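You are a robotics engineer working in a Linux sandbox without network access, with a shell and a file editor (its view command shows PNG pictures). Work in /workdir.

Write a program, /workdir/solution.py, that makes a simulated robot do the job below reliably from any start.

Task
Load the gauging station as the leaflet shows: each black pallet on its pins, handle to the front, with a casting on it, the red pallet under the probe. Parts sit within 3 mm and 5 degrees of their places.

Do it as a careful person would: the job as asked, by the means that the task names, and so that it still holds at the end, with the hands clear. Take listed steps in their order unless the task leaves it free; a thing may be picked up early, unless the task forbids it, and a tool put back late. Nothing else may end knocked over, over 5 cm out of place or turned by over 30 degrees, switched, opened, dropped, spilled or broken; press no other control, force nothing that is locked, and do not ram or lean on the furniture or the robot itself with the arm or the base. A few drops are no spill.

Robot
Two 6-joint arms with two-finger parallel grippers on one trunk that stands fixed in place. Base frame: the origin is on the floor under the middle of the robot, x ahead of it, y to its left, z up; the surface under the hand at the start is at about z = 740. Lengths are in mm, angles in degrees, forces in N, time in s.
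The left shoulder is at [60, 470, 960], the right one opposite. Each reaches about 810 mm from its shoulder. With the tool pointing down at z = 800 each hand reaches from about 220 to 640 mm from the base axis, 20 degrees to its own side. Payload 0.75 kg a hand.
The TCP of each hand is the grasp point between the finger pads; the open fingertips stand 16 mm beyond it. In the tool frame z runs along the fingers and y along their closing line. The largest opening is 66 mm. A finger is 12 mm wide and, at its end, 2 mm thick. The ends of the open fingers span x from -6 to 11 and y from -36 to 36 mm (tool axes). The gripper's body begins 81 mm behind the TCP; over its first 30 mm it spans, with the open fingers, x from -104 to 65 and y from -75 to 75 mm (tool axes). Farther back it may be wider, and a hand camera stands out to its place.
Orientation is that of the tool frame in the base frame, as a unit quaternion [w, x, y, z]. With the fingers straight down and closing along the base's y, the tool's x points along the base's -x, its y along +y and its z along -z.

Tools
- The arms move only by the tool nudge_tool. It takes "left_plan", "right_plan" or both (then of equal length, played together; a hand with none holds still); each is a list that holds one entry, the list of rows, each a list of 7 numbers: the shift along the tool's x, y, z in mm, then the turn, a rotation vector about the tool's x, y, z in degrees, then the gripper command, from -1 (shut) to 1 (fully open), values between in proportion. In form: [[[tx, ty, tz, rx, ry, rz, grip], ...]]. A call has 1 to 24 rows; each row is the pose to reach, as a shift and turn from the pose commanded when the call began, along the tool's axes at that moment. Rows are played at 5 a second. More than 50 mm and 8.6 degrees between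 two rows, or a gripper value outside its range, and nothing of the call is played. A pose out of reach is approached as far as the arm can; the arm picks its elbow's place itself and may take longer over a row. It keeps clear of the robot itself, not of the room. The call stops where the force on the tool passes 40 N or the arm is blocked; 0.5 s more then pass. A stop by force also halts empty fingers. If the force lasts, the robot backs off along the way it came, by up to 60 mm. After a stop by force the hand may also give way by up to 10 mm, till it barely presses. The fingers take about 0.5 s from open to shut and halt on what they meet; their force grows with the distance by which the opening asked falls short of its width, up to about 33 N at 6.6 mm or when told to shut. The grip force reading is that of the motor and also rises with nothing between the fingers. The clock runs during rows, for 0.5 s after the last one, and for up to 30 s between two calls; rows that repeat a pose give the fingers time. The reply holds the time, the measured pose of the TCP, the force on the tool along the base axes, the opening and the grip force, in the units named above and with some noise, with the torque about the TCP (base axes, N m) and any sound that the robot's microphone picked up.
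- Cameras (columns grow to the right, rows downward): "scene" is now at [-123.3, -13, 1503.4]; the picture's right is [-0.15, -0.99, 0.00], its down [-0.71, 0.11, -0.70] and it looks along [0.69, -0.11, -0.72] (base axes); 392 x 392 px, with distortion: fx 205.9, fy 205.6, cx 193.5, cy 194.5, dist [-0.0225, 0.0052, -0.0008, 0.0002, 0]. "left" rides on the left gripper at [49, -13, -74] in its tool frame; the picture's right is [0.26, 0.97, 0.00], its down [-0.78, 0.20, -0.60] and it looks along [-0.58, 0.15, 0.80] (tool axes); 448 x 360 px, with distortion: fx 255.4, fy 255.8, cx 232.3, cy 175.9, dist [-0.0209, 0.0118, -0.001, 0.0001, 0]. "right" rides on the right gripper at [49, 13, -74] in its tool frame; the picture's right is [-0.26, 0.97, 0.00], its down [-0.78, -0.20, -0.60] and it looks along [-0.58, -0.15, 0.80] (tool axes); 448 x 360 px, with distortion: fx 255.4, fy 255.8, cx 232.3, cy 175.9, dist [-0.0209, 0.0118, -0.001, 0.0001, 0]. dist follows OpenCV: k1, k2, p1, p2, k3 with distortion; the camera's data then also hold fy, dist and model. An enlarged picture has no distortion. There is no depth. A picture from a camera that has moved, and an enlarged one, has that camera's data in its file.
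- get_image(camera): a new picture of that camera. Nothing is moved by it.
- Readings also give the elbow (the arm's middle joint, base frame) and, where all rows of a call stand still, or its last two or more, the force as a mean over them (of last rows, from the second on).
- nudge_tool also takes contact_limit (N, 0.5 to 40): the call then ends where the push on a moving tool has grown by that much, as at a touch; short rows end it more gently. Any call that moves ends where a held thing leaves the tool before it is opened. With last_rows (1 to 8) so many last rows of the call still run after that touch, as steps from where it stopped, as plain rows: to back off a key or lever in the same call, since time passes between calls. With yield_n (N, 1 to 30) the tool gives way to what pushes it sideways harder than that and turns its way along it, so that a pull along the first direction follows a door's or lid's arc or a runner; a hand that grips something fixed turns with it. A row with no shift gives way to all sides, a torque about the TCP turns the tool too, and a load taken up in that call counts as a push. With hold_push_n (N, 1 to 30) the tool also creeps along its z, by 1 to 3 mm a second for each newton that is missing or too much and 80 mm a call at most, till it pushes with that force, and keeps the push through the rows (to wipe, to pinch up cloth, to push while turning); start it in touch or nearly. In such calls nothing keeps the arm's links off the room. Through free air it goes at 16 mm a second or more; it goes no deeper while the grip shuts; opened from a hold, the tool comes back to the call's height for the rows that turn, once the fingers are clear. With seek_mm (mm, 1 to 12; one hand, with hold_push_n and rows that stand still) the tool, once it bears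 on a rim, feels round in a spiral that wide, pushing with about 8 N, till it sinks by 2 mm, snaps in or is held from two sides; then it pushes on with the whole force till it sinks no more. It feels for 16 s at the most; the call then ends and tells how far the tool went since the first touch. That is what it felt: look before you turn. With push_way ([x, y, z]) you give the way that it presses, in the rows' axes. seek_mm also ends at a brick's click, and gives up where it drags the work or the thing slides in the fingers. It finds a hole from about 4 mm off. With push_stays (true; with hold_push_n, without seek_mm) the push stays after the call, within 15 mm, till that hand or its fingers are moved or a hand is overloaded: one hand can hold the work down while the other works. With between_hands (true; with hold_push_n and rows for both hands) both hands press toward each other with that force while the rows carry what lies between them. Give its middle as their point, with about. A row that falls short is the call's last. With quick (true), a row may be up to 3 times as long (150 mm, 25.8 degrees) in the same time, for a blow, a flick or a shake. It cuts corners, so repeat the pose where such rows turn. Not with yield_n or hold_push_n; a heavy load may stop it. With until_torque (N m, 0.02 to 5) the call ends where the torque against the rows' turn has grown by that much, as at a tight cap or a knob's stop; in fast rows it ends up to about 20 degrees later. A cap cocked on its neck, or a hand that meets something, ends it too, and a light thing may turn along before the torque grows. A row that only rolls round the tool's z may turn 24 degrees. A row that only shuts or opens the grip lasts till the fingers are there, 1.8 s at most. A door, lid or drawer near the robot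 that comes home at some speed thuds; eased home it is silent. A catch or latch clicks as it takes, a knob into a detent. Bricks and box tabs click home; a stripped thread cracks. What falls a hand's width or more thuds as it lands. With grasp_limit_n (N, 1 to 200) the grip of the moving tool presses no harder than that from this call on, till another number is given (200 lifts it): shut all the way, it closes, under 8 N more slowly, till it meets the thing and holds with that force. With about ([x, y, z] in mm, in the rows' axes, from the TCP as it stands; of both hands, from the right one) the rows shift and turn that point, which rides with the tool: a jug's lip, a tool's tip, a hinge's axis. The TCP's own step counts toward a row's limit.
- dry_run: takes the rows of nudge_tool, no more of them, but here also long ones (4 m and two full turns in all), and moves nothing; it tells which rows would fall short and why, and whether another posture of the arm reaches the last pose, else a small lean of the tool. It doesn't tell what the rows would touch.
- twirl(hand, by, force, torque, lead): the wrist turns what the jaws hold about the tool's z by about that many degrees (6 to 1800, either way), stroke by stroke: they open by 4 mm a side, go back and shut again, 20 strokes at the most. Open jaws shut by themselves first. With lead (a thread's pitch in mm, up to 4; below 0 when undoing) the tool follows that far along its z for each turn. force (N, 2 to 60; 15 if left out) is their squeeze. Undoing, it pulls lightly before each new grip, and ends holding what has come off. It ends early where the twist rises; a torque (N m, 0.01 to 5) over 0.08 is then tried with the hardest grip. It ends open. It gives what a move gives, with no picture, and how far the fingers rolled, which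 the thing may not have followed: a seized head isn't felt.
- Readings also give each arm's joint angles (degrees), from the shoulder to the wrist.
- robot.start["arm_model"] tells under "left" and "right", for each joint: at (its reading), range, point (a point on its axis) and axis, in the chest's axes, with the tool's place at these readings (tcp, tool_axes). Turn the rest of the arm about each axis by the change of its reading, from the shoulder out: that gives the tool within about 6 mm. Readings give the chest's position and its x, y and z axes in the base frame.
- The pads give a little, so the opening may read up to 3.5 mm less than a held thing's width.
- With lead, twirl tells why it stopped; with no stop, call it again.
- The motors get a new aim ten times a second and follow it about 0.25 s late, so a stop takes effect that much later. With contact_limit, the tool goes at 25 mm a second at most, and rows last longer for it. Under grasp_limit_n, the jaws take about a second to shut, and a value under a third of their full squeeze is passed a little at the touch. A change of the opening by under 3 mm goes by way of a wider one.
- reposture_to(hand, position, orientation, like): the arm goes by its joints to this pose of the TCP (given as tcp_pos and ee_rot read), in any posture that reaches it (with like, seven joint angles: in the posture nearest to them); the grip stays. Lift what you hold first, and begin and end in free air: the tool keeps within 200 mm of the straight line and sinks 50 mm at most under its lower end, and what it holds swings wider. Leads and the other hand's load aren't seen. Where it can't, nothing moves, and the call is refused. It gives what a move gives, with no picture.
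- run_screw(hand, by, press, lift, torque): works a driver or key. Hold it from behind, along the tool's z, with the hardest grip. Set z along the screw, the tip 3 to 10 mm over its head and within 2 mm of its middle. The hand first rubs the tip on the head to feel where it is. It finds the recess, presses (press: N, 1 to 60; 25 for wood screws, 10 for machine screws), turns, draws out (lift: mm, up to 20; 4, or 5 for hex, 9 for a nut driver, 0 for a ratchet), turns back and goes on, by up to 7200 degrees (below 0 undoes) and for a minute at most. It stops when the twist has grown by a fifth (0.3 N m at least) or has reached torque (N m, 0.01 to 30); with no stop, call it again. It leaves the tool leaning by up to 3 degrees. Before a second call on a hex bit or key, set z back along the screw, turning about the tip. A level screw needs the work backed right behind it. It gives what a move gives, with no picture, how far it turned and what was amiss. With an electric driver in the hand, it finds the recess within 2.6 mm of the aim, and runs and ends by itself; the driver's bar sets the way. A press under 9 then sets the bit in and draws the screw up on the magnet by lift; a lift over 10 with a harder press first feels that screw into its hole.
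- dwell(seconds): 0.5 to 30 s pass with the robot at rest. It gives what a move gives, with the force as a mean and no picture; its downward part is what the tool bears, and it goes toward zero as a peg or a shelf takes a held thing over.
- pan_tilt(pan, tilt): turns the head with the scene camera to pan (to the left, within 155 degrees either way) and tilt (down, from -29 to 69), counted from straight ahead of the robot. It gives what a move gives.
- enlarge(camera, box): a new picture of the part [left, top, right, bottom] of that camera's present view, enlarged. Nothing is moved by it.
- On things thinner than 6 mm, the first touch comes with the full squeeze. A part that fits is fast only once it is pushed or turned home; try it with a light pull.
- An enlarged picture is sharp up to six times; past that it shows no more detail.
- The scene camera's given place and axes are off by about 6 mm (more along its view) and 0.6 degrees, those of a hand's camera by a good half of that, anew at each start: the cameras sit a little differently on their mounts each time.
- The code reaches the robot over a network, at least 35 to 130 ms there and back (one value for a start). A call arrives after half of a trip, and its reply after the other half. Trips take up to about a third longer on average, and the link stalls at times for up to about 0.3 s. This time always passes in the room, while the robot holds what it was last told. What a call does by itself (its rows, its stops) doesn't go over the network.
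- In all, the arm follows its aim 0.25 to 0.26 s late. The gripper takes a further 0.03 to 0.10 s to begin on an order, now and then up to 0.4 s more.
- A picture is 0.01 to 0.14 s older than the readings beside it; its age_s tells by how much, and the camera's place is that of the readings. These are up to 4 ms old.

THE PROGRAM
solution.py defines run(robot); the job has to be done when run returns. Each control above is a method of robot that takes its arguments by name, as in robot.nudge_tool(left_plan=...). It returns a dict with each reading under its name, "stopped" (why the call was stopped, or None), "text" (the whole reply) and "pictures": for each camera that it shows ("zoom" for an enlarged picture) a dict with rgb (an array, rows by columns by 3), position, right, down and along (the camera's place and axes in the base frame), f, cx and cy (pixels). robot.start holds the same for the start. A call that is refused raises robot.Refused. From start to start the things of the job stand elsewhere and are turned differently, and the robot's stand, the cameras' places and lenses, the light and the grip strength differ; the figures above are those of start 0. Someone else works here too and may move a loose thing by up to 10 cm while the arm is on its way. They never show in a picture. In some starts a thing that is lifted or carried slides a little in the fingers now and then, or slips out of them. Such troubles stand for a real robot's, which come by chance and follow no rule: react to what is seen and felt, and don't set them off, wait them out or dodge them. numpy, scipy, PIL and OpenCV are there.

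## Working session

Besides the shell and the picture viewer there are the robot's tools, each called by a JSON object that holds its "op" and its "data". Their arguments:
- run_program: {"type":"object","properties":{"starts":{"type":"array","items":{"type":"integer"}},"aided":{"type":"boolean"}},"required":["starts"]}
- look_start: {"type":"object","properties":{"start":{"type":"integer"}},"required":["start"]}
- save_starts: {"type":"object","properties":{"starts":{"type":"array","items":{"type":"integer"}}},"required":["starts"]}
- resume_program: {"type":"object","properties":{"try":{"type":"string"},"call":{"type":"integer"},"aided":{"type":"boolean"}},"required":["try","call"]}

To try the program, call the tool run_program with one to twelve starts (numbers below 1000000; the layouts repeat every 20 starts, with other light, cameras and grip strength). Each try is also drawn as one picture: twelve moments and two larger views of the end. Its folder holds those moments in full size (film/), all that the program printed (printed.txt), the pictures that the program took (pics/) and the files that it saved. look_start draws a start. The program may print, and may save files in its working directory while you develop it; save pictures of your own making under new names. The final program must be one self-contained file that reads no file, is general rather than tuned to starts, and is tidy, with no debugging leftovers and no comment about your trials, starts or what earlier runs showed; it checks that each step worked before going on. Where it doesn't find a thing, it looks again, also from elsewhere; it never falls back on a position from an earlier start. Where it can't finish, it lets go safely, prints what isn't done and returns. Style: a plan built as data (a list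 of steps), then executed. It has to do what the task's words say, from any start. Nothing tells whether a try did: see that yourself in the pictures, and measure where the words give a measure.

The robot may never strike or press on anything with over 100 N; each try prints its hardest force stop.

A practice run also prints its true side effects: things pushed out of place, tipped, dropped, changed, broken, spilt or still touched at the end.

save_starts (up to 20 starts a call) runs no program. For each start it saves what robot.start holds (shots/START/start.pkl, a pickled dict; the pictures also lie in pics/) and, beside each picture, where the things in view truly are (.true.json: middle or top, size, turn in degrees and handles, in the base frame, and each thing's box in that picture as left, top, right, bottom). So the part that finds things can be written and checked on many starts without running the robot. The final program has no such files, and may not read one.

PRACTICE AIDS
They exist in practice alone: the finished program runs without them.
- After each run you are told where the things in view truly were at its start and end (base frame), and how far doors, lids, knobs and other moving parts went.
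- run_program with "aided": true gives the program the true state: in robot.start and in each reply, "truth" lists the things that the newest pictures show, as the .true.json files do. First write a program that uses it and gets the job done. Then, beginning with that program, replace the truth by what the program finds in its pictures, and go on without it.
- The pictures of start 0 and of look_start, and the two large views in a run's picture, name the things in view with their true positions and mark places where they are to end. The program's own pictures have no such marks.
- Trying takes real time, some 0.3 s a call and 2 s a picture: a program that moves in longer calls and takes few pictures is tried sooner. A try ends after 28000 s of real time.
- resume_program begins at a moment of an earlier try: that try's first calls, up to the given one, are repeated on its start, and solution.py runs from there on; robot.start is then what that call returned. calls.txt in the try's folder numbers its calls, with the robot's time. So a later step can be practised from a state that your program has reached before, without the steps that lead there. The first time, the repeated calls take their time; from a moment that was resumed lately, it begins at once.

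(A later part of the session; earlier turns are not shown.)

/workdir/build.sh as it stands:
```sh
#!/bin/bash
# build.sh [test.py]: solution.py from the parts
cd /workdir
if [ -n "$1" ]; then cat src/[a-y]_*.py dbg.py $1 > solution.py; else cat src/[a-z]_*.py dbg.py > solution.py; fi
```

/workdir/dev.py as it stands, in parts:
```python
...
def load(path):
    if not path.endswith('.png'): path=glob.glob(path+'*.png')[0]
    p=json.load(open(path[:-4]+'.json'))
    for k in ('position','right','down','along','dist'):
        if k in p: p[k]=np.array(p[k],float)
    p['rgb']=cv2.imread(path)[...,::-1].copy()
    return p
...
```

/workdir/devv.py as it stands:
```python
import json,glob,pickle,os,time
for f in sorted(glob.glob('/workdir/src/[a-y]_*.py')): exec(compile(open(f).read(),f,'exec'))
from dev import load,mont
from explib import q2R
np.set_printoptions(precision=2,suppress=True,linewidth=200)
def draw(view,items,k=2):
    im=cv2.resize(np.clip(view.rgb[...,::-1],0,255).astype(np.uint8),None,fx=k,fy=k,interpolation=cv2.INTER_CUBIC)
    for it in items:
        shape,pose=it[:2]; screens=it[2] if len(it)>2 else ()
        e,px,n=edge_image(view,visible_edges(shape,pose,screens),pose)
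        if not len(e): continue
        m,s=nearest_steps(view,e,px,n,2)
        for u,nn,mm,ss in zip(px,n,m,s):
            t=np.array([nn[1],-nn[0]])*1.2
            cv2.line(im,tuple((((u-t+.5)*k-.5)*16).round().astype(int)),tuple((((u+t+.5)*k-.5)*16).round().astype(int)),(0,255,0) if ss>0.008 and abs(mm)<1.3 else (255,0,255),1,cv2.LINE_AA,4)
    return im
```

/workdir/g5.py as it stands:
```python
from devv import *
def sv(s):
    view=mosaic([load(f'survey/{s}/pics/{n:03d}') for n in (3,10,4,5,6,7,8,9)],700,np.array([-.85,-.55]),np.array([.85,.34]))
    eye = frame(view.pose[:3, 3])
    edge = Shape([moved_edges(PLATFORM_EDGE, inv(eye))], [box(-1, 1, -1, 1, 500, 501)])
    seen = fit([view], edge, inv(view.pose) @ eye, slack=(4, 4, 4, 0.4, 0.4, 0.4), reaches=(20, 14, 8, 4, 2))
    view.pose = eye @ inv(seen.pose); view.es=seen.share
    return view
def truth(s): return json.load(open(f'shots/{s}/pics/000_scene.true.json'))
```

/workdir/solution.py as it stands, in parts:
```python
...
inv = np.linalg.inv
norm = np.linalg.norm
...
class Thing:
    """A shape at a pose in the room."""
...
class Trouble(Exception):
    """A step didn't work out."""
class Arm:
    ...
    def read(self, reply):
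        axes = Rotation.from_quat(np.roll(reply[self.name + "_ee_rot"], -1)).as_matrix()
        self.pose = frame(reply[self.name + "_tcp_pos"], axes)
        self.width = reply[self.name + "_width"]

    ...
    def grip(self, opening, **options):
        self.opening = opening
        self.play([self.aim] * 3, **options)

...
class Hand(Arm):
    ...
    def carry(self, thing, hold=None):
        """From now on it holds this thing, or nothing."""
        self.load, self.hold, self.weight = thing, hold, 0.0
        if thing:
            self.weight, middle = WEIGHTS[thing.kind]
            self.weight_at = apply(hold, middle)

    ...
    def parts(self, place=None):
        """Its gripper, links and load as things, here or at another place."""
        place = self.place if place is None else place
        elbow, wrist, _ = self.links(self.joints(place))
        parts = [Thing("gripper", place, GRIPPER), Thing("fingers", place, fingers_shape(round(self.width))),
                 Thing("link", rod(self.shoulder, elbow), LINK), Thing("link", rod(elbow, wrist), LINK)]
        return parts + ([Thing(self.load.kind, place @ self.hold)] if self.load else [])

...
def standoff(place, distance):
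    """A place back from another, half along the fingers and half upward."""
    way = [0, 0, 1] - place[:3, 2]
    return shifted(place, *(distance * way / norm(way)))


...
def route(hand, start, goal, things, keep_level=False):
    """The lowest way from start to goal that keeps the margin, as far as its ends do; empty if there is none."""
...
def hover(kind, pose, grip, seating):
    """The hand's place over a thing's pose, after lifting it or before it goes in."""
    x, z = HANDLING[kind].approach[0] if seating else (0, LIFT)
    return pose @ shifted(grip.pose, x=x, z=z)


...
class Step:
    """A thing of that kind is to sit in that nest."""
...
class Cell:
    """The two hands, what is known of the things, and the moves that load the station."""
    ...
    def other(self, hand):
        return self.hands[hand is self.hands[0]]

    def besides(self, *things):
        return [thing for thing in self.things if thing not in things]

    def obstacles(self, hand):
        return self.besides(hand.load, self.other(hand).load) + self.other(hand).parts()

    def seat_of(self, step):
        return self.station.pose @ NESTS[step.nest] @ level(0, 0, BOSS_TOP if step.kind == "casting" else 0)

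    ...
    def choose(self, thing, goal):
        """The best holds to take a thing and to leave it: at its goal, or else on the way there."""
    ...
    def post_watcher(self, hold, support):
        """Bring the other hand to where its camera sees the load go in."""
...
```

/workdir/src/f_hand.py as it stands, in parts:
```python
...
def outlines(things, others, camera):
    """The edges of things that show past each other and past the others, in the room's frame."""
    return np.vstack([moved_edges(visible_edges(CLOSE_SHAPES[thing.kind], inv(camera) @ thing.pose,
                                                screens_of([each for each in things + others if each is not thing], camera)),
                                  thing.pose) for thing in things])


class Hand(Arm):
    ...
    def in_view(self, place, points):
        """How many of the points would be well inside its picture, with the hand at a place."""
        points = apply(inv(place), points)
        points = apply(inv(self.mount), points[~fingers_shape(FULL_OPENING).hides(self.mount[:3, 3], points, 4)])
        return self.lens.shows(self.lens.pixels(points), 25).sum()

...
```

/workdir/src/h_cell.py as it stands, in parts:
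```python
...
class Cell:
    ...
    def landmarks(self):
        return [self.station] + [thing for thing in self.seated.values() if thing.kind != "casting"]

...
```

```bash
cd /workdir && ./build.sh && python3 -c "
import ast;ast.parse(open('solution.py').read())" && cat > g7.py <<'EOF'
from g5 import *
import sys
def note(*a): pass
class Rb:
    start=pickle.load(open('shots/0/start.pkl','rb'))
def nm(h): 
    z=h.grip.pose[:3,2]; return f"{h.hand.name[0]}{h.grip.pose[0,3]:.0f}/{np.degrees(np.arcsin(z[1] if abs(z[1])>.01 else z[0])):.0f}{'L' if h.grip.width[0]==58.5 else ''}"
for s in map(int,sys.argv[1:]):
    t0=time.time(); C=Cell(Rb); C.things=[Thing(k,p) for k,p in pickle.load(open(f'survey/{s}/found.pkl','rb'))]; o=[]
    def travel(hand,goal,path=None):
        th=C.obstacles(hand)
        path=path or hand.load and route(hand,hand.place,goal,th,True) or route(hand,hand.place,goal,th)
        if not path: raise Trouble('NOROUTE')
        hand.pose=goal
    C.travel=travel
    for h in C.hands: h.pose=h.rest
    for kind,n in [('black',2),('black',1),('black',0),('casting',2),('casting',1),('casting',0),('red',3)]:
        step=Step(kind,n); w=f'{kind[0]}{n}'
        t=min([x for x in C.things if x.kind==kind and x not in C.seated.values()],key=lambda x:x.pose[1,3]); goal=C.seat_of(step)
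        for k in range(3):
            try:
                a,b=C.choose(t,goal); h=a.hand; e=C.other(h)
                w+=f" {nm(a)}:{min(a.score,b.score):.2f}"+('' if b.seating else f'>{b.pose[:2,3].round().astype(int)}')
                t.pose=a.pose; travel(h,standoff(a.place,80)); h.pose=hover(kind,a.pose,a.grip,False); h.carry(t,inv(a.grip.pose)); h.width=np.mean(a.grip.width)
                travel(h,hover(kind,b.pose,b.grip,b.seating))
                if b.seating:
                    C.post_watcher(b); cam=e.camera; d=cam[:3,3]-goal[:3,3]
                    cnt=[e.in_view(e.place,outlines(p[-1:],C.besides(t)+p[:-1],cam)[:,:3]) for p in (h.parts(),h.parts(b.place))]
                    L=C.landmarks(); cnt.append(e.in_view(e.place,outlines(L,C.besides(t,*L)+h.parts(),cam)[:,:3]))
                    w+=f" e{norm(d):.0f}/{np.degrees(np.arcsin(d[2]/norm(d))):.0f}/{cnt[0]},{cnt[1]},{cnt[2]}"
                t.pose=b.pose; h.carry(None); h.width=a.grip.opening; h.pose=standoff(b.place,80)
                travel(e,e.rest); travel(h,h.rest); h.width=66
                if b.seating: break
            except Trouble as tr:
                w+=f' !!{tr}'
                for h in C.hands: h.pose=h.rest; h.carry(None); h.width=66
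                break
        t.pose=goal; C.seated[step]=t; o.append(w)
    print(s,f'{time.time()-t0:.0f}s',' | '.join(o),flush=True)
EOF
(OMP_NUM_THREADS=1 OPENBLAS_NUM_THREADS=1 python3 g7.py 0 1 2 3 4 5 6 7 8 9 > a.txt 2>&1 & OMP_NUM_THREADS=1 OPENBLAS_NUM_THREADS=1 python3 g7.py 10 11 12 13 14 15 16 17 18 19 > b.txt 2>&1; wait); cat a.txt b.txt
```

```text
Traceback (most recent call last):
  File "/workdir/g7.py", line 22, in <module>
    a,b=C.choose(t,goal); h=a.hand; e=C.other(h)
        ~~~~~~~~^^^^^^^^
  File "/workdir/src/h_cell.py", line 129, in choose
    note('move', thing.kind, hand.name, round(score, 2), 'grip z', take.grip.pose[:3, 2], 'at', take.grip.pose[0, 3].round(), 'seat' if leave.seating else leave.pose[:2, 3])
    ^^^^
NameError: name 'note' is not defined. Did you mean: 'None'?
Traceback (most recent call last):
  File "/workdir/g7.py", line 22, in <module>
    a,b=C.choose(t,goal); h=a.hand; e=C.other(h)
        ~~~~~~~~^^^^^^^^
  File "/workdir/src/h_cell.py", line 129, in choose
    note('move', thing.kind, hand.name, round(score, 2), 'grip z', take.grip.pose[:3, 2], 'at', take.grip.pose[0, 3].round(), 'seat' if leave.seating else leave.pose[:2, 3])
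    ^^^^
NameError: name 'note' is not defined. Did you mean: 'None'?
```

```bash
cd /workdir && sed -i 's/^import json,glob,pickle,os,time$/import json,glob,pickle,os,time\ndef note(*a): pass\ndef debug(*a,**k): pass\ndef keep_seek(*a): pass\nLOG=[]; MOVES=[]/' devv.py && echo 'def six(T): return np.concatenate([T[:3,3],rotvec(T)])' >> devv.py && (OMP_NUM_THREADS=1 OPENBLAS_NUM_THREADS=1 python3 g7.py 0 1 2 3 4 5 6 7 8 9 > a.txt 2>&1 & OMP_NUM_THREADS=1 OPENBLAS_NUM_THREADS=1 python3 g7.py 10 11 12 13 14 15 16 17 18 19 > b.txt 2>&1; wait); cat a.txt b.txt
```

```text
0 23s b2 r-69/0:1.00 e343/41/121,133,190 | b1 l-69/0:0.59>[339 105] r-69/30:0.72 e346/52/148,145,178 | b0 l-69/20:0.73>[549 256] l-69/-40:0.84 e349/66/144,156,419 | c2 r1/10:0.77 e344/41/110,74,340 | c1 r-4/40:0.54 e344/41/82,74,266 | c0 l7/-30:0.40 e287/53/136,122,153 | r3 r0/0:0.07>[ 550 -464] r-73/17L:0.09 !!there is no place to watch from
1 40s b2 r-73/10L:0.53 e346/52/146,163,149 | b1 l-69/-30:0.78 e346/52/145,153,254 | b0 l-69/-10:0.96 e346/52/147,142,241 | c2 r3/0:0.79 e344/41/130,115,287 | c1 r4/-10:0.63 e287/53/140,120,271 | c0 l4/-10:0.30 e344/41/102,81,273 | r3 r-73/17L:0.09 e308/45/34,142,172
2 20s b2 r-69/0:1.00 e343/41/117,150,175 | b1 l-69/-40:0.43 e349/66/143,154,253 | b0 l-69/-10:0.63 e346/52/139,156,326 | c2 r3/0:0.89 e344/41/118,115,484 | c1 r-1/20:0.68 e347/52/62,67,305 | c0 l-1/20:0.39 e347/52/137,128,381 | r3 r-0/-10:0.08>[ 592 -476] r-73/17L:0.09 e308/45/33,130,93
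3 30s b2 r-69/10:0.59 e346/52/145,151,214 | b1 l-69/-20:0.92 e346/52/139,156,204 | b0 l-69/0:1.00 e346/52/121,123,301 | c2 r-1/20:0.46 e347/52/146,134,338 | c1 l3/0:0.82 e284/41/136,118,242 | c0 l3/0:0.85 e344/41/121,110,432 | r3 r-69/0:0.08>[ 418 -302] r-73/17L:0.09 e334/41/133,114,141
4 55s b2 r-69/0:0.74 e346/52/137,143,149 | b1 l-69/-30:0.86 e346/52/145,153,254 | b0 l-69/0:1.00 e346/52/147,140,241 | c2 r3/0:0.77 e344/41/130,115,286 | c1 r4/-10:0.77 e344/41/102,81,285 | c0 r1/10:0.35>[ 300 -430] r-2/30:0.49 e287/53/140,131,183 | r3 r-73/17L:0.09 e308/45/34,142,172
5 40s b2 r-69/0:0.63 e346/52/146,151,214 | b1 l-69/0:1.00 e346/52/137,143,204 | b0 l-69/-10:0.96 e346/52/139,156,326 | c2 r-1/20:0.37 e347/52/146,134,340 | c1 l1/10:0.77 e284/41/103,73,358 | c0 l3/0:0.89 e344/41/131,110,232 | r3 r-73/17L:0.09 e324/43/130,121,96
6 30s b2 r-69/10:0.58>[ 344 -312] r-73/20L:0.46 e349/66/143,158,199 | b1 l-69/-20:0.92 e346/52/133,156,224 | b0 l-69/0:1.00 e343/41/138,115,209 | c2 r-4/40:0.31 e287/53/136,129,256 | c1 l7/-30:0.61 e347/52/62,70,263 | c0 l1/10:0.77 e344/41/109,76,234 | r3 r-73/17L:0.09 e324/43/131,121,94
7 28s b2 r-69/0:0.51 e346/52/137,143,148 | b1 l-69/-20:0.92 e346/52/145,153,255 | b0 l-69/0:1.00 e346/52/137,143,326 | c2 r3/0:0.89 e344/41/136,121,435 | c1 r1/10:0.66 e344/41/136,121,293 | c0 l1/10:0.77 e284/41/103,72,194 | r3 r-73/17L:0.09 e324/43/43,118,204
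8 24s b2 r-73/17L:0.50 e346/52/130,149,154 | b1 l-69/-40:0.84 e349/66/143,156,254 | b0 l-69/-20:0.92 e346/52/132,155,375 | c2 r8/-40:0.50 e344/41/92,82,288 | c1 l8/-40:0.23 e287/53/128,119,157 | c0 l6/-20:0.68 e344/41/84,57,274 | r3 r-73/17L:0.09 e323/43/74,121,109
9 35s b2 r-69/0:0.77 e343/41/145,142,147 | b1 l-69/-10:0.96 e346/52/147,142,170 | b0 l-69/0:1.00 e346/52/137,143,325 | c2 r4/-10:0.60 e344/41/102,82,358 | c1 r-1/20:0.44 e347/52/146,134,296 | c0 l3/0:0.89 e284/41/136,118,303 | r3 r-73/17L:0.09 e324/43/131,121,95
10 20s b2 r-69/0:0.37>[ 415 -240] r-73/20L:0.45 e286/53/124,159,166 | b1 l-72/-20L:0.64 e346/52/134,158,223 | b0 l-69/20:0.83>[565 390] l-69/-10:0.95 e346/52/132,144,376 | c2 r-4/40:0.18 e347/52/128,122,362 | c1 l-4/40:0.37 e347/52/128,122,315 | c0 l-1/20:0.64 e344/41/66,56,213 | r3 r-0/-10:0.08>[ 565 -330] r-73/17L:0.09 e324/43/74,121,111
11 24s b2 r-69/10:0.83>[ 299 -242] r-69/20:0.91 e346/52/145,153,213 | b1 l-69/-10:0.96 e346/52/139,156,204 | b0 l-69/0:0.96 e343/41/146,131,123 | c2 l1/10:0.49 e344/41/136,121,210 | c1 l3/0:0.89 e284/41/136,118,242 | c0 l3/0:0.89 e344/41/121,110,431 | r3 r-73/17L:0.09 e334/41/133,114,141
12 28s b2 r-73/10L:0.53 e346/52/146,163,149 | b1 l-69/-10:0.96 e346/52/147,142,170 | b0 l-69/0:1.00 e343/41/148,131,123 | c2 r1/10:0.77 e284/41/102,72,290 | c1 r-1/20:0.41>[275  87] l1/10:0.66 e344/41/136,120,273 | c0 l-4/40:0.13 e347/52/90,89,365 | r3 r-73/17L:0.09 e324/43/130,121,96
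13 21s b2 r-69/0:0.63 e343/41/145,142,146 | b1 l-69/-10:0.96 e346/52/146,140,171 | b0 l-69/0:1.00 e343/41/146,131,123 | c2 r1/10:0.77 e284/41/102,73,289 | c1 l1/10:0.66 e344/41/136,120,274 | c0 l3/0:0.89 e284/41/136,118,300 | r3 r-73/17L:0.08 e324/43/131,121,96
14 27s b2 r-69/0:0.81 e343/41/121,141,229 | b1 l-0/10:0.48>[371  93] r-69/30:0.67 e346/52/148,145,178 | b0 l-69/-20:0.92 e346/52/133,156,376 | c2 r6/-20:0.68 e344/41/85,56,349 | c1 r8/-40:0.35 e287/53/136,123,226 | c0 l-2/30:0.53 e344/41/62,56,179 | r3 r-73/17L:0.09 e315/44/75,94,92
15 22s b2 r-69/0:0.52>[ 348 -123] l-69/-30:0.54 e346/52/148,149,145 | b1 l-69/-10:0.95 e346/52/132,144,223 | b0 l-69/0:1.00 e343/41/124,117,264 | c2 l-4/40:0.38 e290/67/125,122,208 | c1 l-1/20:0.68 e344/41/66,56,215 | c0 l1/10:0.77 e344/41/110,67,225 | r3 r-0/10:0.08>[ 558 -364] r-73/17L:0.09 e324/43/131,121,97
16 40s b2 r-69/0:0.79 e346/52/133,143,150 | b1 l-69/-20:0.92 e346/52/145,153,254 | b0 l-69/0:1.00 e346/52/145,137,240 | c2 r3/0:0.89 e344/41/125,121,442 | c1 r-4/40:0.32 e287/53/106,108,210 | c0 l1/10:0.70 e284/41/104,73,187 | r3 r-73/17L:0.09 e324/43/74,121,109
17 43s b2 r-69/0:0.34>[ 391 -323] r-73/20L:0.36 e346/52/136,157,201 | b1 l-72/-20L:0.64 e346/52/134,158,223 | b0 l-73/10L:0.64 e343/41/126,119,264 | c2 r-4/40:0.09 e347/52/127,124,361 | c1 l-2/30:0.07 e347/52/127,122,311 | c0 l-1/20:0.61 e344/41/66,56,213 | r3 r-73/17L:0.09 e324/43/74,121,111
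18 30s b2 r-69/0:0.65 e346/52/137,143,149 | b1 l-72/-10L:0.55 e346/52/145,163,203 | b0 l-69/-10:0.96 e346/52/139,156,325 | c2 r4/-10:0.77 e344/41/102,82,358 | c1 r-4/40:0.53 e287/53/106,108,210 | c0 l-1/20:0.68 e347/52/63,67,379 | r3 r-69/0:0.08>[ 440 -477] r-73/17L:0.09 e324/43/43,118,204
19 22s b2 r-73/17L:0.58 e346/52/130,150,155 | b1 l-69/-30:0.83 e349/66/141,144,253 | b0 l-69/0:0.55 e346/52/117,130,242 | c2 r-4/40:0.54 e347/52/98,89,282 | c1 l8/-40:0.36 e347/52/109,100,252 | c0 l-1/20:0.68 e344/41/66,56,214 | r3 r-73/17L:0.09 e324/43/74,121,110
```

{"op": "run_program", "data": {"starts": [101,104,105,109,112,113]}}

```text
start 101: the program ran to its end; ended at 881 s after 388 calls; force stops 0; side effects: none; picture: runs/046_start101/film.png
truly, at the start (base frame, mm): small pallet middle [253.0, 131.0, 757.0], turned -163.0 degrees; small casting middle [268.0, -90.0, 754.0], turned -71.0 degrees; small pallet middle [423.0, 218.0, 757.0], turned 152.0 degrees; small casting middle [268.0, -185.0, 754.0], turned -54.0 degrees; small pallet middle [246.0, -444.0, 757.0], turned 1.0 degrees; small casting middle [276.0, -280.0, 754.0], turned -37.0 degrees; small master pallet middle [442.0, -527.0, 759.0], turned 63.0 degrees; casting tray middle [268.0, -185.0, 747.0], turned -88.0 degrees
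truly, at the end (base frame, mm): small pallet middle [436.0, -65.0, 819.0], turned -90.0 degrees; small casting middle [460.0, 35.0, 834.0], turned -91.0 degrees; small pallet middle [436.0, 35.0, 819.0], turned -90.0 degrees; small casting middle [461.0, -65.0, 834.0], turned 150.0 degrees; small pallet middle [436.0, -165.0, 819.0], turned -90.0 degrees; small casting middle [461.0, -165.0, 834.0], turned -30.0 degrees; small master pallet middle [460.0, -334.0, 779.0], turned 0.0 degrees
a black pallet in the right nest the right hand can't reach the black that way
a black pallet in the right nest the black isn't in the fingers
7 seated 876 123

start 104: the program ran to its end; ended at 1281 s after 519 calls; force stops 0; side effects: none; picture: runs/046_start104/film.png
truly, at the start (base frame, mm): small pallet middle [273.0, 176.0, 757.0], turned 177.0 degrees; small casting middle [255.0, -106.0, 754.0], turned -66.0 degrees; small pallet middle [402.0, 198.0, 757.0], turned 175.0 degrees; small casting middle [263.0, -201.0, 754.0], turned -49.0 degrees; small pallet middle [321.0, -493.0, 757.0], turned -6.0 degrees; small casting middle [279.0, -295.0, 754.0], turned -32.0 degrees; small master pallet middle [521.0, -512.0, 759.0], turned -127.0 degrees; casting tray middle [263.0, -201.0, 747.0], turned -83.0 degrees
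truly, at the end (base frame, mm): small pallet middle [436.0, -65.0, 819.0], turned -90.0 degrees; small casting middle [460.0, 34.0, 834.0], turned 91.0 degrees; small pallet middle [436.0, 35.0, 819.0], turned -90.0 degrees; small casting middle [461.0, -65.0, 834.0], turned 150.0 degrees; small pallet middle [436.0, -165.0, 819.0], turned -90.0 degrees; small casting middle [460.0, -165.0, 834.0], turned -31.0 degrees; small master pallet middle [590.0, -545.0, 759.0], turned -87.0 degrees
a black pallet in the right nest the black doesn't sit right
a casting in the left nest the left hand can't reach the casting that way
The left arm was stopped: out of reach
a casting in the left nest the left hand can't reach the casting that way
a casting in the left nest the right hand doesn't see the casting where it was
the left hand doesn't see the station where it was
the left hand doesn't see the station where it was
the red pallet under the probe there is no place to watch from
the red pallet under the probe there is no place to watch from
the red pallet under the probe there is no place to watch from
the red pallet under the probe the right hand doesn't see the red where it was
6 seated 1187 156

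start 105: the program ran to its end; ended at 692 s after 305 calls; force stops 0; side effects: none; picture: runs/046_start105/film.png
truly, at the start (base frame, mm): small pallet middle [283.0, 367.0, 757.0], turned -178.0 degrees; small casting middle [284.0, 151.0, 754.0], turned -77.0 degrees; small pallet middle [493.0, 353.0, 757.0], turned 175.0 degrees; small casting middle [289.0, 52.0, 754.0], turned 7.0 degrees; small pallet middle [320.0, -332.0, 757.0], turned 19.0 degrees; small casting middle [262.0, -55.0, 754.0], turned -117.0 degrees; small master pallet middle [497.0, -340.0, 759.0], turned -92.0 degrees; casting tray middle [273.0, 57.0, 747.0], turned -94.0 degrees; leaflet middle [696.0, 154.0, 873.0], turned -84.0 degrees
truly, at the end (base frame, mm): small pallet middle [436.0, 185.0, 819.0], turned -90.0 degrees; small casting middle [461.0, 185.0, 834.0], turned -90.0 degrees; small pallet middle [436.0, 85.0, 819.0], turned -90.0 degrees; small casting middle [461.0, 84.0, 834.0], turned 30.0 degrees; small pallet middle [436.0, -15.0, 819.0], turned -90.0 degrees; small casting middle [461.0, -15.0, 834.0], turned -150.0 degrees; small master pallet middle [460.0, -184.0, 779.0], turned 0.0 degrees
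7 seated 681 90

start 109: the program ran to its end; ended at 285 s after 130 calls; force stops 0; side effects: none; picture: runs/046_start109/film.png
truly, at the start (base frame, mm): small pallet middle [259.0, 307.0, 757.0], turned 178.0 degrees; small casting middle [274.0, 12.0, 754.0], turned -69.0 degrees; small pallet middle [473.0, 335.0, 757.0], turned 180.0 degrees; small casting middle [294.0, -73.0, 754.0], turned -9.0 degrees; small pallet middle [294.0, -344.0, 757.0], turned 29.0 degrees; small casting middle [287.0, -177.0, 754.0], turned -35.0 degrees; small master pallet middle [521.0, -386.0, 759.0], turned -96.0 degrees; casting tray middle [276.0, -83.0, 747.0], turned -86.0 degrees
truly, at the end (base frame, mm): small pallet middle [436.0, -65.0, 819.0], turned -90.0 degrees; small casting middle [216.0, 4.0, 754.0], turned -62.0 degrees; small pallet middle [436.0, 35.0, 819.0], turned -90.0 degrees; small casting middle [240.0, -53.0, 754.0], turned -6.0 degrees; small pallet middle [317.0, -88.0, 768.0], turned -60.0 degrees; small casting middle [256.0, -182.0, 754.0], turned -27.0 degrees; small master pallet middle [521.0, -386.0, 759.0], turned -96.0 degrees
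The right arm was stopped: stopped in row 22 (right hand): the held thing left the tool; the commanded pose is now the measured one
a black pallet in the right nest the black isn't in the fingers
a black pallet in the left nest there is no way to move the black
2 seated 367 100

start 112: the program ran to its end; ended at 1082 s after 494 calls; force stops 1, the hardest at 43 N; side effects: none; picture: runs/046_start112/film.png
truly, at the start (base frame, mm): small pallet middle [278.0, 259.0, 757.0], turned -173.0 degrees; small casting middle [308.0, -25.0, 754.0], turned -71.0 degrees; small pallet middle [440.0, 308.0, 757.0], turned -17.0 degrees; small casting middle [281.0, -132.0, 754.0], turned -64.0 degrees; small pallet middle [247.0, -407.0, 757.0], turned 0.0 degrees; small casting middle [271.0, -227.0, 754.0], turned -47.0 degrees; small master pallet middle [452.0, -388.0, 759.0], turned 50.0 degrees; casting tray middle [281.0, -132.0, 747.0], turned -98.0 degrees
truly, at the end (base frame, mm): small pallet middle [436.0, 35.0, 819.0], turned -90.0 degrees; small casting middle [308.0, -25.0, 754.0], turned -75.0 degrees; small pallet middle [436.0, 135.0, 819.0], turned -90.0 degrees; small casting middle [460.0, 34.0, 834.0], turned -155.0 degrees; small pallet middle [436.0, -65.0, 819.0], turned -90.0 degrees; small casting middle [461.0, -65.0, 834.0], turned 150.0 degrees; small master pallet middle [452.0, -388.0, 759.0], turned 50.0 degrees
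The right arm was stopped: out of reach
a black pallet in the right nest the right hand can't reach the black that way
a casting in the middle nest the casting doesn't sit right
a casting in the middle nest the casting doesn't go in
The left arm was stopped: stopped in row 12 (left hand): the force on the tool passed its limit at 43 N (the readings are from after the stop); the commanded pose is now the measured one
a casting in the middle nest the casting doesn't go in
a casting in the middle nest the casting has turned in the fingers
a black pallet in the middle nest no loose black is to be seen
3 seated 1152 146

start 113: the program ran to its end; ended at 802 s after 346 calls; force stops 0; side effects: none; picture: runs/046_start113/film.png
truly, at the start (base frame, mm): small pallet middle [264.0, 312.0, 757.0], turned -161.0 degrees; small casting middle [272.0, 76.0, 754.0], turned -69.0 degrees; small pallet middle [409.0, 340.0, 757.0], turned 13.0 degrees; small casting middle [275.0, -19.0, 754.0], turned -52.0 degrees; small pallet middle [279.0, -334.0, 757.0], turned 10.0 degrees; small casting middle [287.0, -113.0, 754.0], turned -35.0 degrees; small master pallet middle [448.0, -413.0, 759.0], turned -106.0 degrees; casting tray middle [275.0, -19.0, 747.0], turned -86.0 degrees
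truly, at the end (base frame, mm): small pallet middle [436.0, 35.0, 819.0], turned -90.0 degrees; small casting middle [461.0, 134.0, 834.0], turned -90.0 degrees; small pallet middle [436.0, 135.0, 819.0], turned -90.0 degrees; small casting middle [461.0, 34.0, 834.0], turned -30.0 degrees; small pallet middle [436.0, -65.0, 819.0], turned -90.0 degrees; small casting middle [460.0, -64.0, 834.0], turned -30.0 degrees; small master pallet middle [460.0, -234.0, 779.0], turned 0.0 degrees
The left arm was stopped: stopped in row 10 (left hand): the held thing left the tool; the commanded pose is now the measured one
a black pallet in the middle nest the black isn't in the fingers
7 seated 779 106
```

```bash
cd /workdir; cp -r src src_bak6; ls runs/046_start104 | head -5; grep -v "^check\|corr\|   off" runs/046_start104/dbg.txt | cut -c1-220 | head -150
```

```text
calls.pkl
calls.txt
d001.jpg
d002.jpg
d003.jpg
left calibrate 1.0 [ 1.29  4.79  4.16  0.18  0.08 -0.16]
right calibrate 1.0 [-2.71  0.3  -2.78  0.03 -0.07  0.  ]
1 survey 
things s l t r b b b c c c
===== a black pallet in the right nest 49 call 12
move black right 0.72 grip z [ 0.  0. -1.] at -69.0 seat
2 right black where it was 0.92/109
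3 right black where it was 0.96/88
   at grip [-0.17 -0.17  1.64 -0.07  0.03  0.34]
   width 57.7
4 left station where it was 0.96/189
5 left black 0.75/113
6 left station where it was 0.97/277
7 left black 0.78/112
8 left black 0.75/109
   LOAD [ 1.55 -0.49 42.86  0.14 -0.14 -0.  ] shift [-0.91 18.4  -0.81] twist [0.54 0.27 2.05]
9 left black 0.77/114
   LOAD [ 1.39  0.67 12.11  0.25 -0.19 -0.04] shift [-0.92 18.74 -0.93] twist [0.65 0.21 2.17]
10 left black 0.79/118
   LOAD [ 0.81 -0.29  4.3   0.14 -0.38 -0.28] shift [-0.9  18.32 -1.26] twist [0.62 0.11 2.26]
11 left black 0.75/111
   LOAD [-0.53 -1.   -0.18 -0.16 -0.21 -0.11] shift [-1.24 18.27 -1.53] twist [0.24 0.03 2.27]
12 left black 0.76/126
   FINAL [-0.74 -0.91 -2.11  0.23  0.42 -0.14]
TROUBLE the black doesn't sit right
13 survey 
things s l t r b b b c c c
===== a black pallet in the right nest 173 call 53
move black right 1.1 grip z [ 0.  0. -1.] at -69.0 seat
14 right black where it was 0.88/100
15 right black where it was 0.86/83
   at grip [-0.02 -0.31  1.95 -0.08 -0.05  0.03]
   width 57.7
16 left station where it was 0.92/227
17 left black 0.81/121
18 left station where it was 0.94/328
19 left black 0.80/117
20 left black 0.79/118
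   LOAD [ 0.56 -0.29 43.43  0.09  0.1  -0.37] shift [-1.1  18.56 -1.36] twist [ 0.25 -0.23  2.49]
21 left black 0.79/116
   LOAD [ 0.36 -0.29  9.83 -0.13  0.15 -0.01] shift [-1.26 18.65 -1.58] twist [ 0.2  -0.17  2.52]
22 left black 0.73/103
   LOAD [ 0.11 -0.51 -0.55  0.31  0.2  -0.17] shift [-1.09 18.48 -1.23] twist [ 0.72 -0.05  2.53]
23 left black 0.80/133
   FINAL [ 0.01 -0.72 -1.53  0.26  0.29 -0.04]
24 survey 
things s l t r b b b c c c
===== a black pallet in the middle nest 248 call 91
move black left 0.87 grip z [-0.   -0.5  -0.87] at -69.0 seat
25 left black where it was 0.95/131
26 left black where it was 0.90/82
   at grip [ 1.45 -0.81  3.53 -0.1  -0.45 -0.44]
   at grip [ 1.35 -0.81  3.53 -0.1  -0.45 -0.44]
   at grip [ 1.42 -0.87  3.66 -0.09 -0.56 -0.4 ]
   width 57.5
27 right station where it was 0.80/225
28 right black 0.92/157
29 right station where it was 0.82/268
30 right black 0.92/156
31 right black 0.88/149
   LOAD [ 1.59  0.42 45.87 -0.19 -0.4   0.01] shift [ 6.56 21.5   6.29] twist [-3.61  4.    3.86]
32 right black 0.73/124
   LOAD [ 0.99  1.23 11.38  3.2  -0.5  -0.26] shift [ 8.14 21.29  7.54] twist [-0.79  3.24  3.77]
33 right black 0.83/142
   LOAD [ 1.05 -1.67  8.98 -2.69  0.39  0.52] shift [ 9.23 21.77  7.1 ] twist [-3.42  3.74  4.46]
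34 right black 0.78/130
   LOAD [-0.26 -0.71 11.64  0.67 -0.41 -0.4 ] shift [ 8.18 21.41  6.81] twist [-2.81  3.56  4.1 ]
35 right black 0.84/132
   LOAD [ 0.15 -0.36  0.79 -0.45  0.04  0.02] shift [ 8.64 22.04  5.99] twist [-3.35  3.95  4.52]
36 right black 0.89/151
   FINAL [ 0.3   0.03 -0.2   0.25 -0.27 -0.26]
37 survey 
things s l t r b b b c c c
===== a black pallet in the left nest 344 call 137
move black left 0.99 grip z [ 0.  0. -1.] at -69.0 seat
38 left black where it was 0.92/117
39 left black where it was 0.95/88
   at grip [-0.19  0.94  1.71  0.18 -0.18  0.02]
   width 57.5
40 right station where it was 0.83/247
41 right black 0.93/154
42 right station where it was 0.86/315
43 right black 0.91/153
44 right black 0.95/158
   LOAD [ 0.9   0.82 41.    0.07 -0.33  0.46] shift [-3.17 19.98 -1.  ] twist [-3.86  4.67  2.91]
45 right black 0.88/148
   LOAD [ 0.61  0.96  9.8   0.27 -0.36  0.16] shift [-2.56 20.28 -0.92] twist [-3.73  4.4   3.18]
46 right black 0.85/143
   LOAD [ 0.27 -0.07  4.21  0.2  -0.3   0.85] shift [-2.39 20.05 -0.94] twist [-3.34  4.45  3.39]
47 right black 0.88/135
   LOAD [ 0.06 -0.11 -0.53 -0.01 -0.02  0.58] shift [-2.14 20.04 -0.65] twist [-3.29  4.49  3.69]
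48 right black 0.94/159
   FINAL [ 0.04 -0.12 -0.68 -0.08  0.    0.57]
49 survey 
things s l t r b b b c c c
===== a casting in the right nest 426 call 178
move casting right 0.86 grip z [ 0.  0. -1.] at 3.0 seat
50 right casting where it was 1.00/123
51 right casting where it was 0.97/138
   at grip [-1.74  0.19  0.05 -0.02  0.31 -0.03]
   width 53.7
52 left station where it was 0.87/329
53 left casting 0.84/108
54 left station where it was 0.82/500
55 left casting 0.94/122
56 left casting 0.95/122
   LOAD [-0.54  0.39 44.42  0.11 -0.18  0.91] shift [-0.61 19.09  2.23] twist [ 0.48 -0.9   3.18]
57 left casting 0.93/125
   LOAD [-1.1   1.88 14.97  0.22  0.33 -0.11] shift [-0.82 19.66  2.56] twist [ 0.58 -0.92  3.19]
58 left casting 0.93/124
   LOAD [ 1.35 -0.73 17.39 -0.07 -0.21 -0.15] shift [-0.42 19.47  2.5 ] twist [ 0.51 -1.02  3.15]
59 left casting 0.97/112
   LOAD [ 0.77 -0.06  1.54  0.76 -0.71 -0.45] shift [-0.11 19.61  3.37] twist [ 1.51 -0.62  2.84]
60 left casting 0.86/115
   FINAL [ 1.01  0.01  0.72  0.19 -0.12 -0.73]
61 survey 
things s l t r b b b c c c
===== a casting in the middle nest 512 call 219
move casting right 0.68 grip z [-0.17  0.   -0.98] at 4.0 seat
62 right casting where it was 0.98/130
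63 right casting where it was 0.93/123
   at grip [-0.43  0.44 -0.1  -0.02 -0.03 -0.16]
   width 52.2
64 left station where it was 0.84/289
65 left casting 0.88/80
66 left station where it was 0.83/528
67 left casting 0.91/88
68 left casting 0.90/84
   LOAD [ 0.25  0.06 43.86 -0.04 -0.11 -0.21] shift [-2.79 18.99  4.26] twist [-0.09 -1.74  0.28]
69 left casting 0.99/92
   LOAD [ 1.19  0.5  17.44 -0.05 -0.25  0.08] shift [-2.98 18.92  4.14] twist [-0.06 -1.73  0.45]
70 left casting 0.94/73
   LOAD [ 0.17 -0.85  0.68  0.28  0.   -0.45] shift [-2.95 19.03  4.17] twist [-0.42 -1.74  0.04]
71 left casting 0.90/120
   FINAL [ 0.68 -1.17  0.08  0.27  0.13 -0.1 ]
72 survey 
things s l t r b b b c c c
===== a casting in the left nest 605 call 260
move casting left 0.22 grip z [ 0.34  0.   -0.94] at -1.0 seat
73 left casting where it was 0.92/141
74 left casting where it was 0.92/143
TROUBLE the left hand can't reach the casting that way
75 survey 
things s l t r b b b c c c
===== a casting in the left nest 636 call 278
move casting left 0.17 grip z [-0.64  0.   -0.77] at 8.0 seat
76 left casting where it was 1.00/132
STOP call 282 clock: 668.6 | left_tcp_pos: [240.7, -84.0, 784.3] | left_ee_rot: [-0.232, -0.602, 0.731, -0.223] | left_force: [-1.7, 4.9, 2.0] | left_ft_torque: [-0.01, 0.03, -0.03] | left_width: 65.8 | left_finger_force
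77 left casting where it was 1.00/132
TROUBLE the left hand can't reach the casting that way
```

```bash
cd /workdir && grep -v "^check\|corr\|   off" runs/046_start104/dbg.txt | cut -c1-200 | sed -n '150,260p'; python3 - <<'EOF'
import pickle
C=pickle.load(open('runs/046_start104/calls.pkl','rb'))
for n,name,k,r in C:
    if name=='dry_run' and 'fall short' in r['text'] or n==282: print(n,name,r['text'][-600:])
for s in (101,112):
  C=pickle.load(open(f'runs/046_start{s}/calls.pkl','rb'))
  for n,name,k,r in C:
    if name=='dry_run' and 'fall short' in r['text'] or 'as far as' in r['text']: print(s,n,name,r['text'][-600:])
EOF
```

```text
TROUBLE the left hand can't reach the casting that way
78 survey 
things s l t r b b b c c c
===== a casting in the left nest 665 call 295
move casting right 0.17 grip z [ 0.17  0.   -0.98] at 1.0 [ 300.67 -419.38]
79 right casting where it was 0.49/73
TROUBLE the right hand doesn't see the casting where it was
80 survey 
things s l t r b b b c c c
===== a casting in the left nest 691 call 308
move casting right 0.17 grip z [ 0.17  0.   -0.98] at 1.0 [ 300.67 -419.38]
81 right casting where it was 0.85/127
82 right casting where it was 0.87/130
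   at grip [-0.24  0.48  0.37  0.13 -0.1   0.22]
   width 53.3
83 survey 
things s l t r b b b c c c
===== a casting in the left nest 769 call 338
move casting right 0.43 grip z [ 0.5   0.   -0.87] at -2.0 seat
84 right casting where it was 0.88/137
85 right casting where it was 0.93/140
   at grip [-0.75  1.35  0.14 -0.08  0.2   0.31]
   width 54.2
86 left station where it was 0.79/204
87 left casting 0.85/129
88 left station where it was 0.74/342
89 left casting 0.96/139
90 left casting 0.94/137
   LOAD [-1.05  1.05 39.81  0.04  0.32 -0.12] shift [-2.99 18.35  4.52] twist [ 0.14 -1.84  2.28]
91 left casting 0.91/135
   LOAD [-0.13 -0.91 17.47  0.05  0.05  0.01] shift [-2.87 18.37  4.36] twist [ 0.06 -1.87  2.33]
92 left casting 0.92/127
   LOAD [ 1.44  0.13  2.21 -0.15  0.11  0.15] shift [-2.96 18.61  4.7 ] twist [-0.42 -1.66  2.45]
93 left casting 0.93/121
   LOAD [ 0.04  0.68  2.24 -0.13  0.16  0.37] shift [-3.   18.27  4.94] twist [-0.89 -1.57  2.66]
94 left casting 0.93/128
   FINAL [ 0.11  0.37  2.07 -0.26  0.14  0.43]
95 survey 
things s l t r b b b c c c
===== the red pallet under the probe 878 call 380
move red right 0.08 grip z [ 0.29  0.   -0.96] at -73.0 seat
96 right red where it was 0.87/113
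97 right red where it was 0.92/105
   at grip [ 0.81 -0.06  2.28  0.13 -0.18 -0.32]
   width 62.5
98 left station where it was 0.47/118
RETRY the left hand doesn't see the station where it was
99 left station where it was 0.56/55
RETRY the left hand doesn't see the station where it was
TROUBLE there is no place to watch from
100 survey 
things s l t r b b b c c c
===== the red pallet under the probe 993 call 423
move red right 0.04 grip z [ 0.  0. -1.] at -69.0 [ 541.09 -508.24]
101 right red where it was 0.94/102
102 right red where it was 0.92/76
   at grip [ 0.64  0.47  1.85  0.21 -0.11  0.  ]
   width 57.6
103 survey 
things s l t r b b b c c c
===== the red pallet under the probe 1037 call 448
move red right 0.06 grip z [ 0.27 -0.34 -0.9 ] at -72.0 seat
104 right red where it was 0.91/144
105 right red where it was 0.88/113
   at grip [-0.07 -0.04  1.83 -0.28  0.12 -0.06]
   width 62.6
TROUBLE there is no place to watch from
106 survey 
things s l t r b b b c c c
===== the red pallet under the probe 1119 call 480
move red right 0.04 grip z [ 0.27  0.34 -0.9 ] at -72.0 seat
107 right red where it was 0.90/109
108 right red where it was 0.90/104
   at grip [ 0.5  -0.64  2.38 -0.1  -0.23 -0.04]
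   width 62.5
TROUBLE there is no place to watch from
109 survey 
things s l t r b b b c c c
===== the red pallet under the probe 1164 call 509
move red right 0.04 grip z [ 0.27 -0.34 -0.9 ] at -73.0 seat
110 right red where it was 0.89/133
111 right red where it was 0.20/20
TROUBLE the right hand doesn't see the red where it was
266 dry_run left hand would fall short: row 1 (row 1: the arm would meet the robot's body; short by 19.0 mm and 1.0 degrees; no clear posture reaches the last pose from here; it does with the tool turned by [-8.0, 12.0, -4.0] degrees about the base axes)
282 nudge_tool each, approached as far as the arm can: row 7 (row 7: the arm would meet the robot's body; short by 5.0 mm and 0.0 degrees)
right_tcp_pos: [330.6, -480.3, 1094.5]
right_ee_rot: [-0.009, -0.002, 1.0, 0.0]
right_force: [0.7, 0.8, 1.2]
right_ft_torque: [0.02, -0.02, 0.03]
right_width: 65.9
right_finger_force: 0.1
right_joint angles: [-2.2, -15.8, 0.0, 100.1, 0.0, 96.6, -2.5]
right_elbow: [35.3, -470.3, 1264.2]
left joints allow a turn about the tool's z of: [280.0, -30.0]
chest position: [0.0, -0.0, 960.0]
chest axes: [[1.0, 0.0, 0.0], [0.0, 1.0, 0.0], [0.0, 0.0, 1.0]]
head pan, tilt: [0.0, 50.0]
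284 dry_run left hand would fall short: row 1 (row 1: the arm would meet the robot's body; short by 38.0 mm and 2.0 degrees; no clear posture reaches the last pose from here; it does with the tool turned by [-8.0, 10.0, -7.0] degrees about the base axes)
101 18 dry_run right hand would fall short: row 1 (row 1: the arm would meet the robot's body; short by 16.0 mm and 0.0 degrees; no clear posture reaches the last pose from here; it does with the tool turned by [15.0, 2.0, -2.0] degrees about the base axes)
112 16 nudge_tool 462.4, 800.2]
right_ee_rot: [-0.143, 0.987, 0.0, -0.067]
right_force: [0.4, -0.1, 2.0]
right_ft_torque: [0.06, 0.16, 0.03]
right_width: 66.0
right_finger_force: 0.1
right_joint angles: [-12.7, 4.3, 0.0, 147.7, 21.9, 41.5, 149.2]
right_elbow: [141.2, -486.9, 1255.9]
right hand out of reach, approached as far as the arm can: row 6 (row 6: the arm would meet the robot's body; short by 6.0 mm and 0.0 degrees)
right joints allow a turn about the tool's z of: [20.0, -320.0]
chest position: [-0.1, -0.1, 960.0]
chest axes: [[1.0, 0.0, 0.0], [0.0, 1.0, 0.0], [0.0, 0.0, 1.0]]
head pan, tilt: [0.0, 50.1]
112 18 dry_run right hand would fall short: row 1 (row 1: the arm would meet the robot's body; short by 35.0 mm and 1.0 degrees; no clear posture reaches the last pose from here; it does with the tool turned by [-10.0, 10.0, 4.0] degrees about the base axes)
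```

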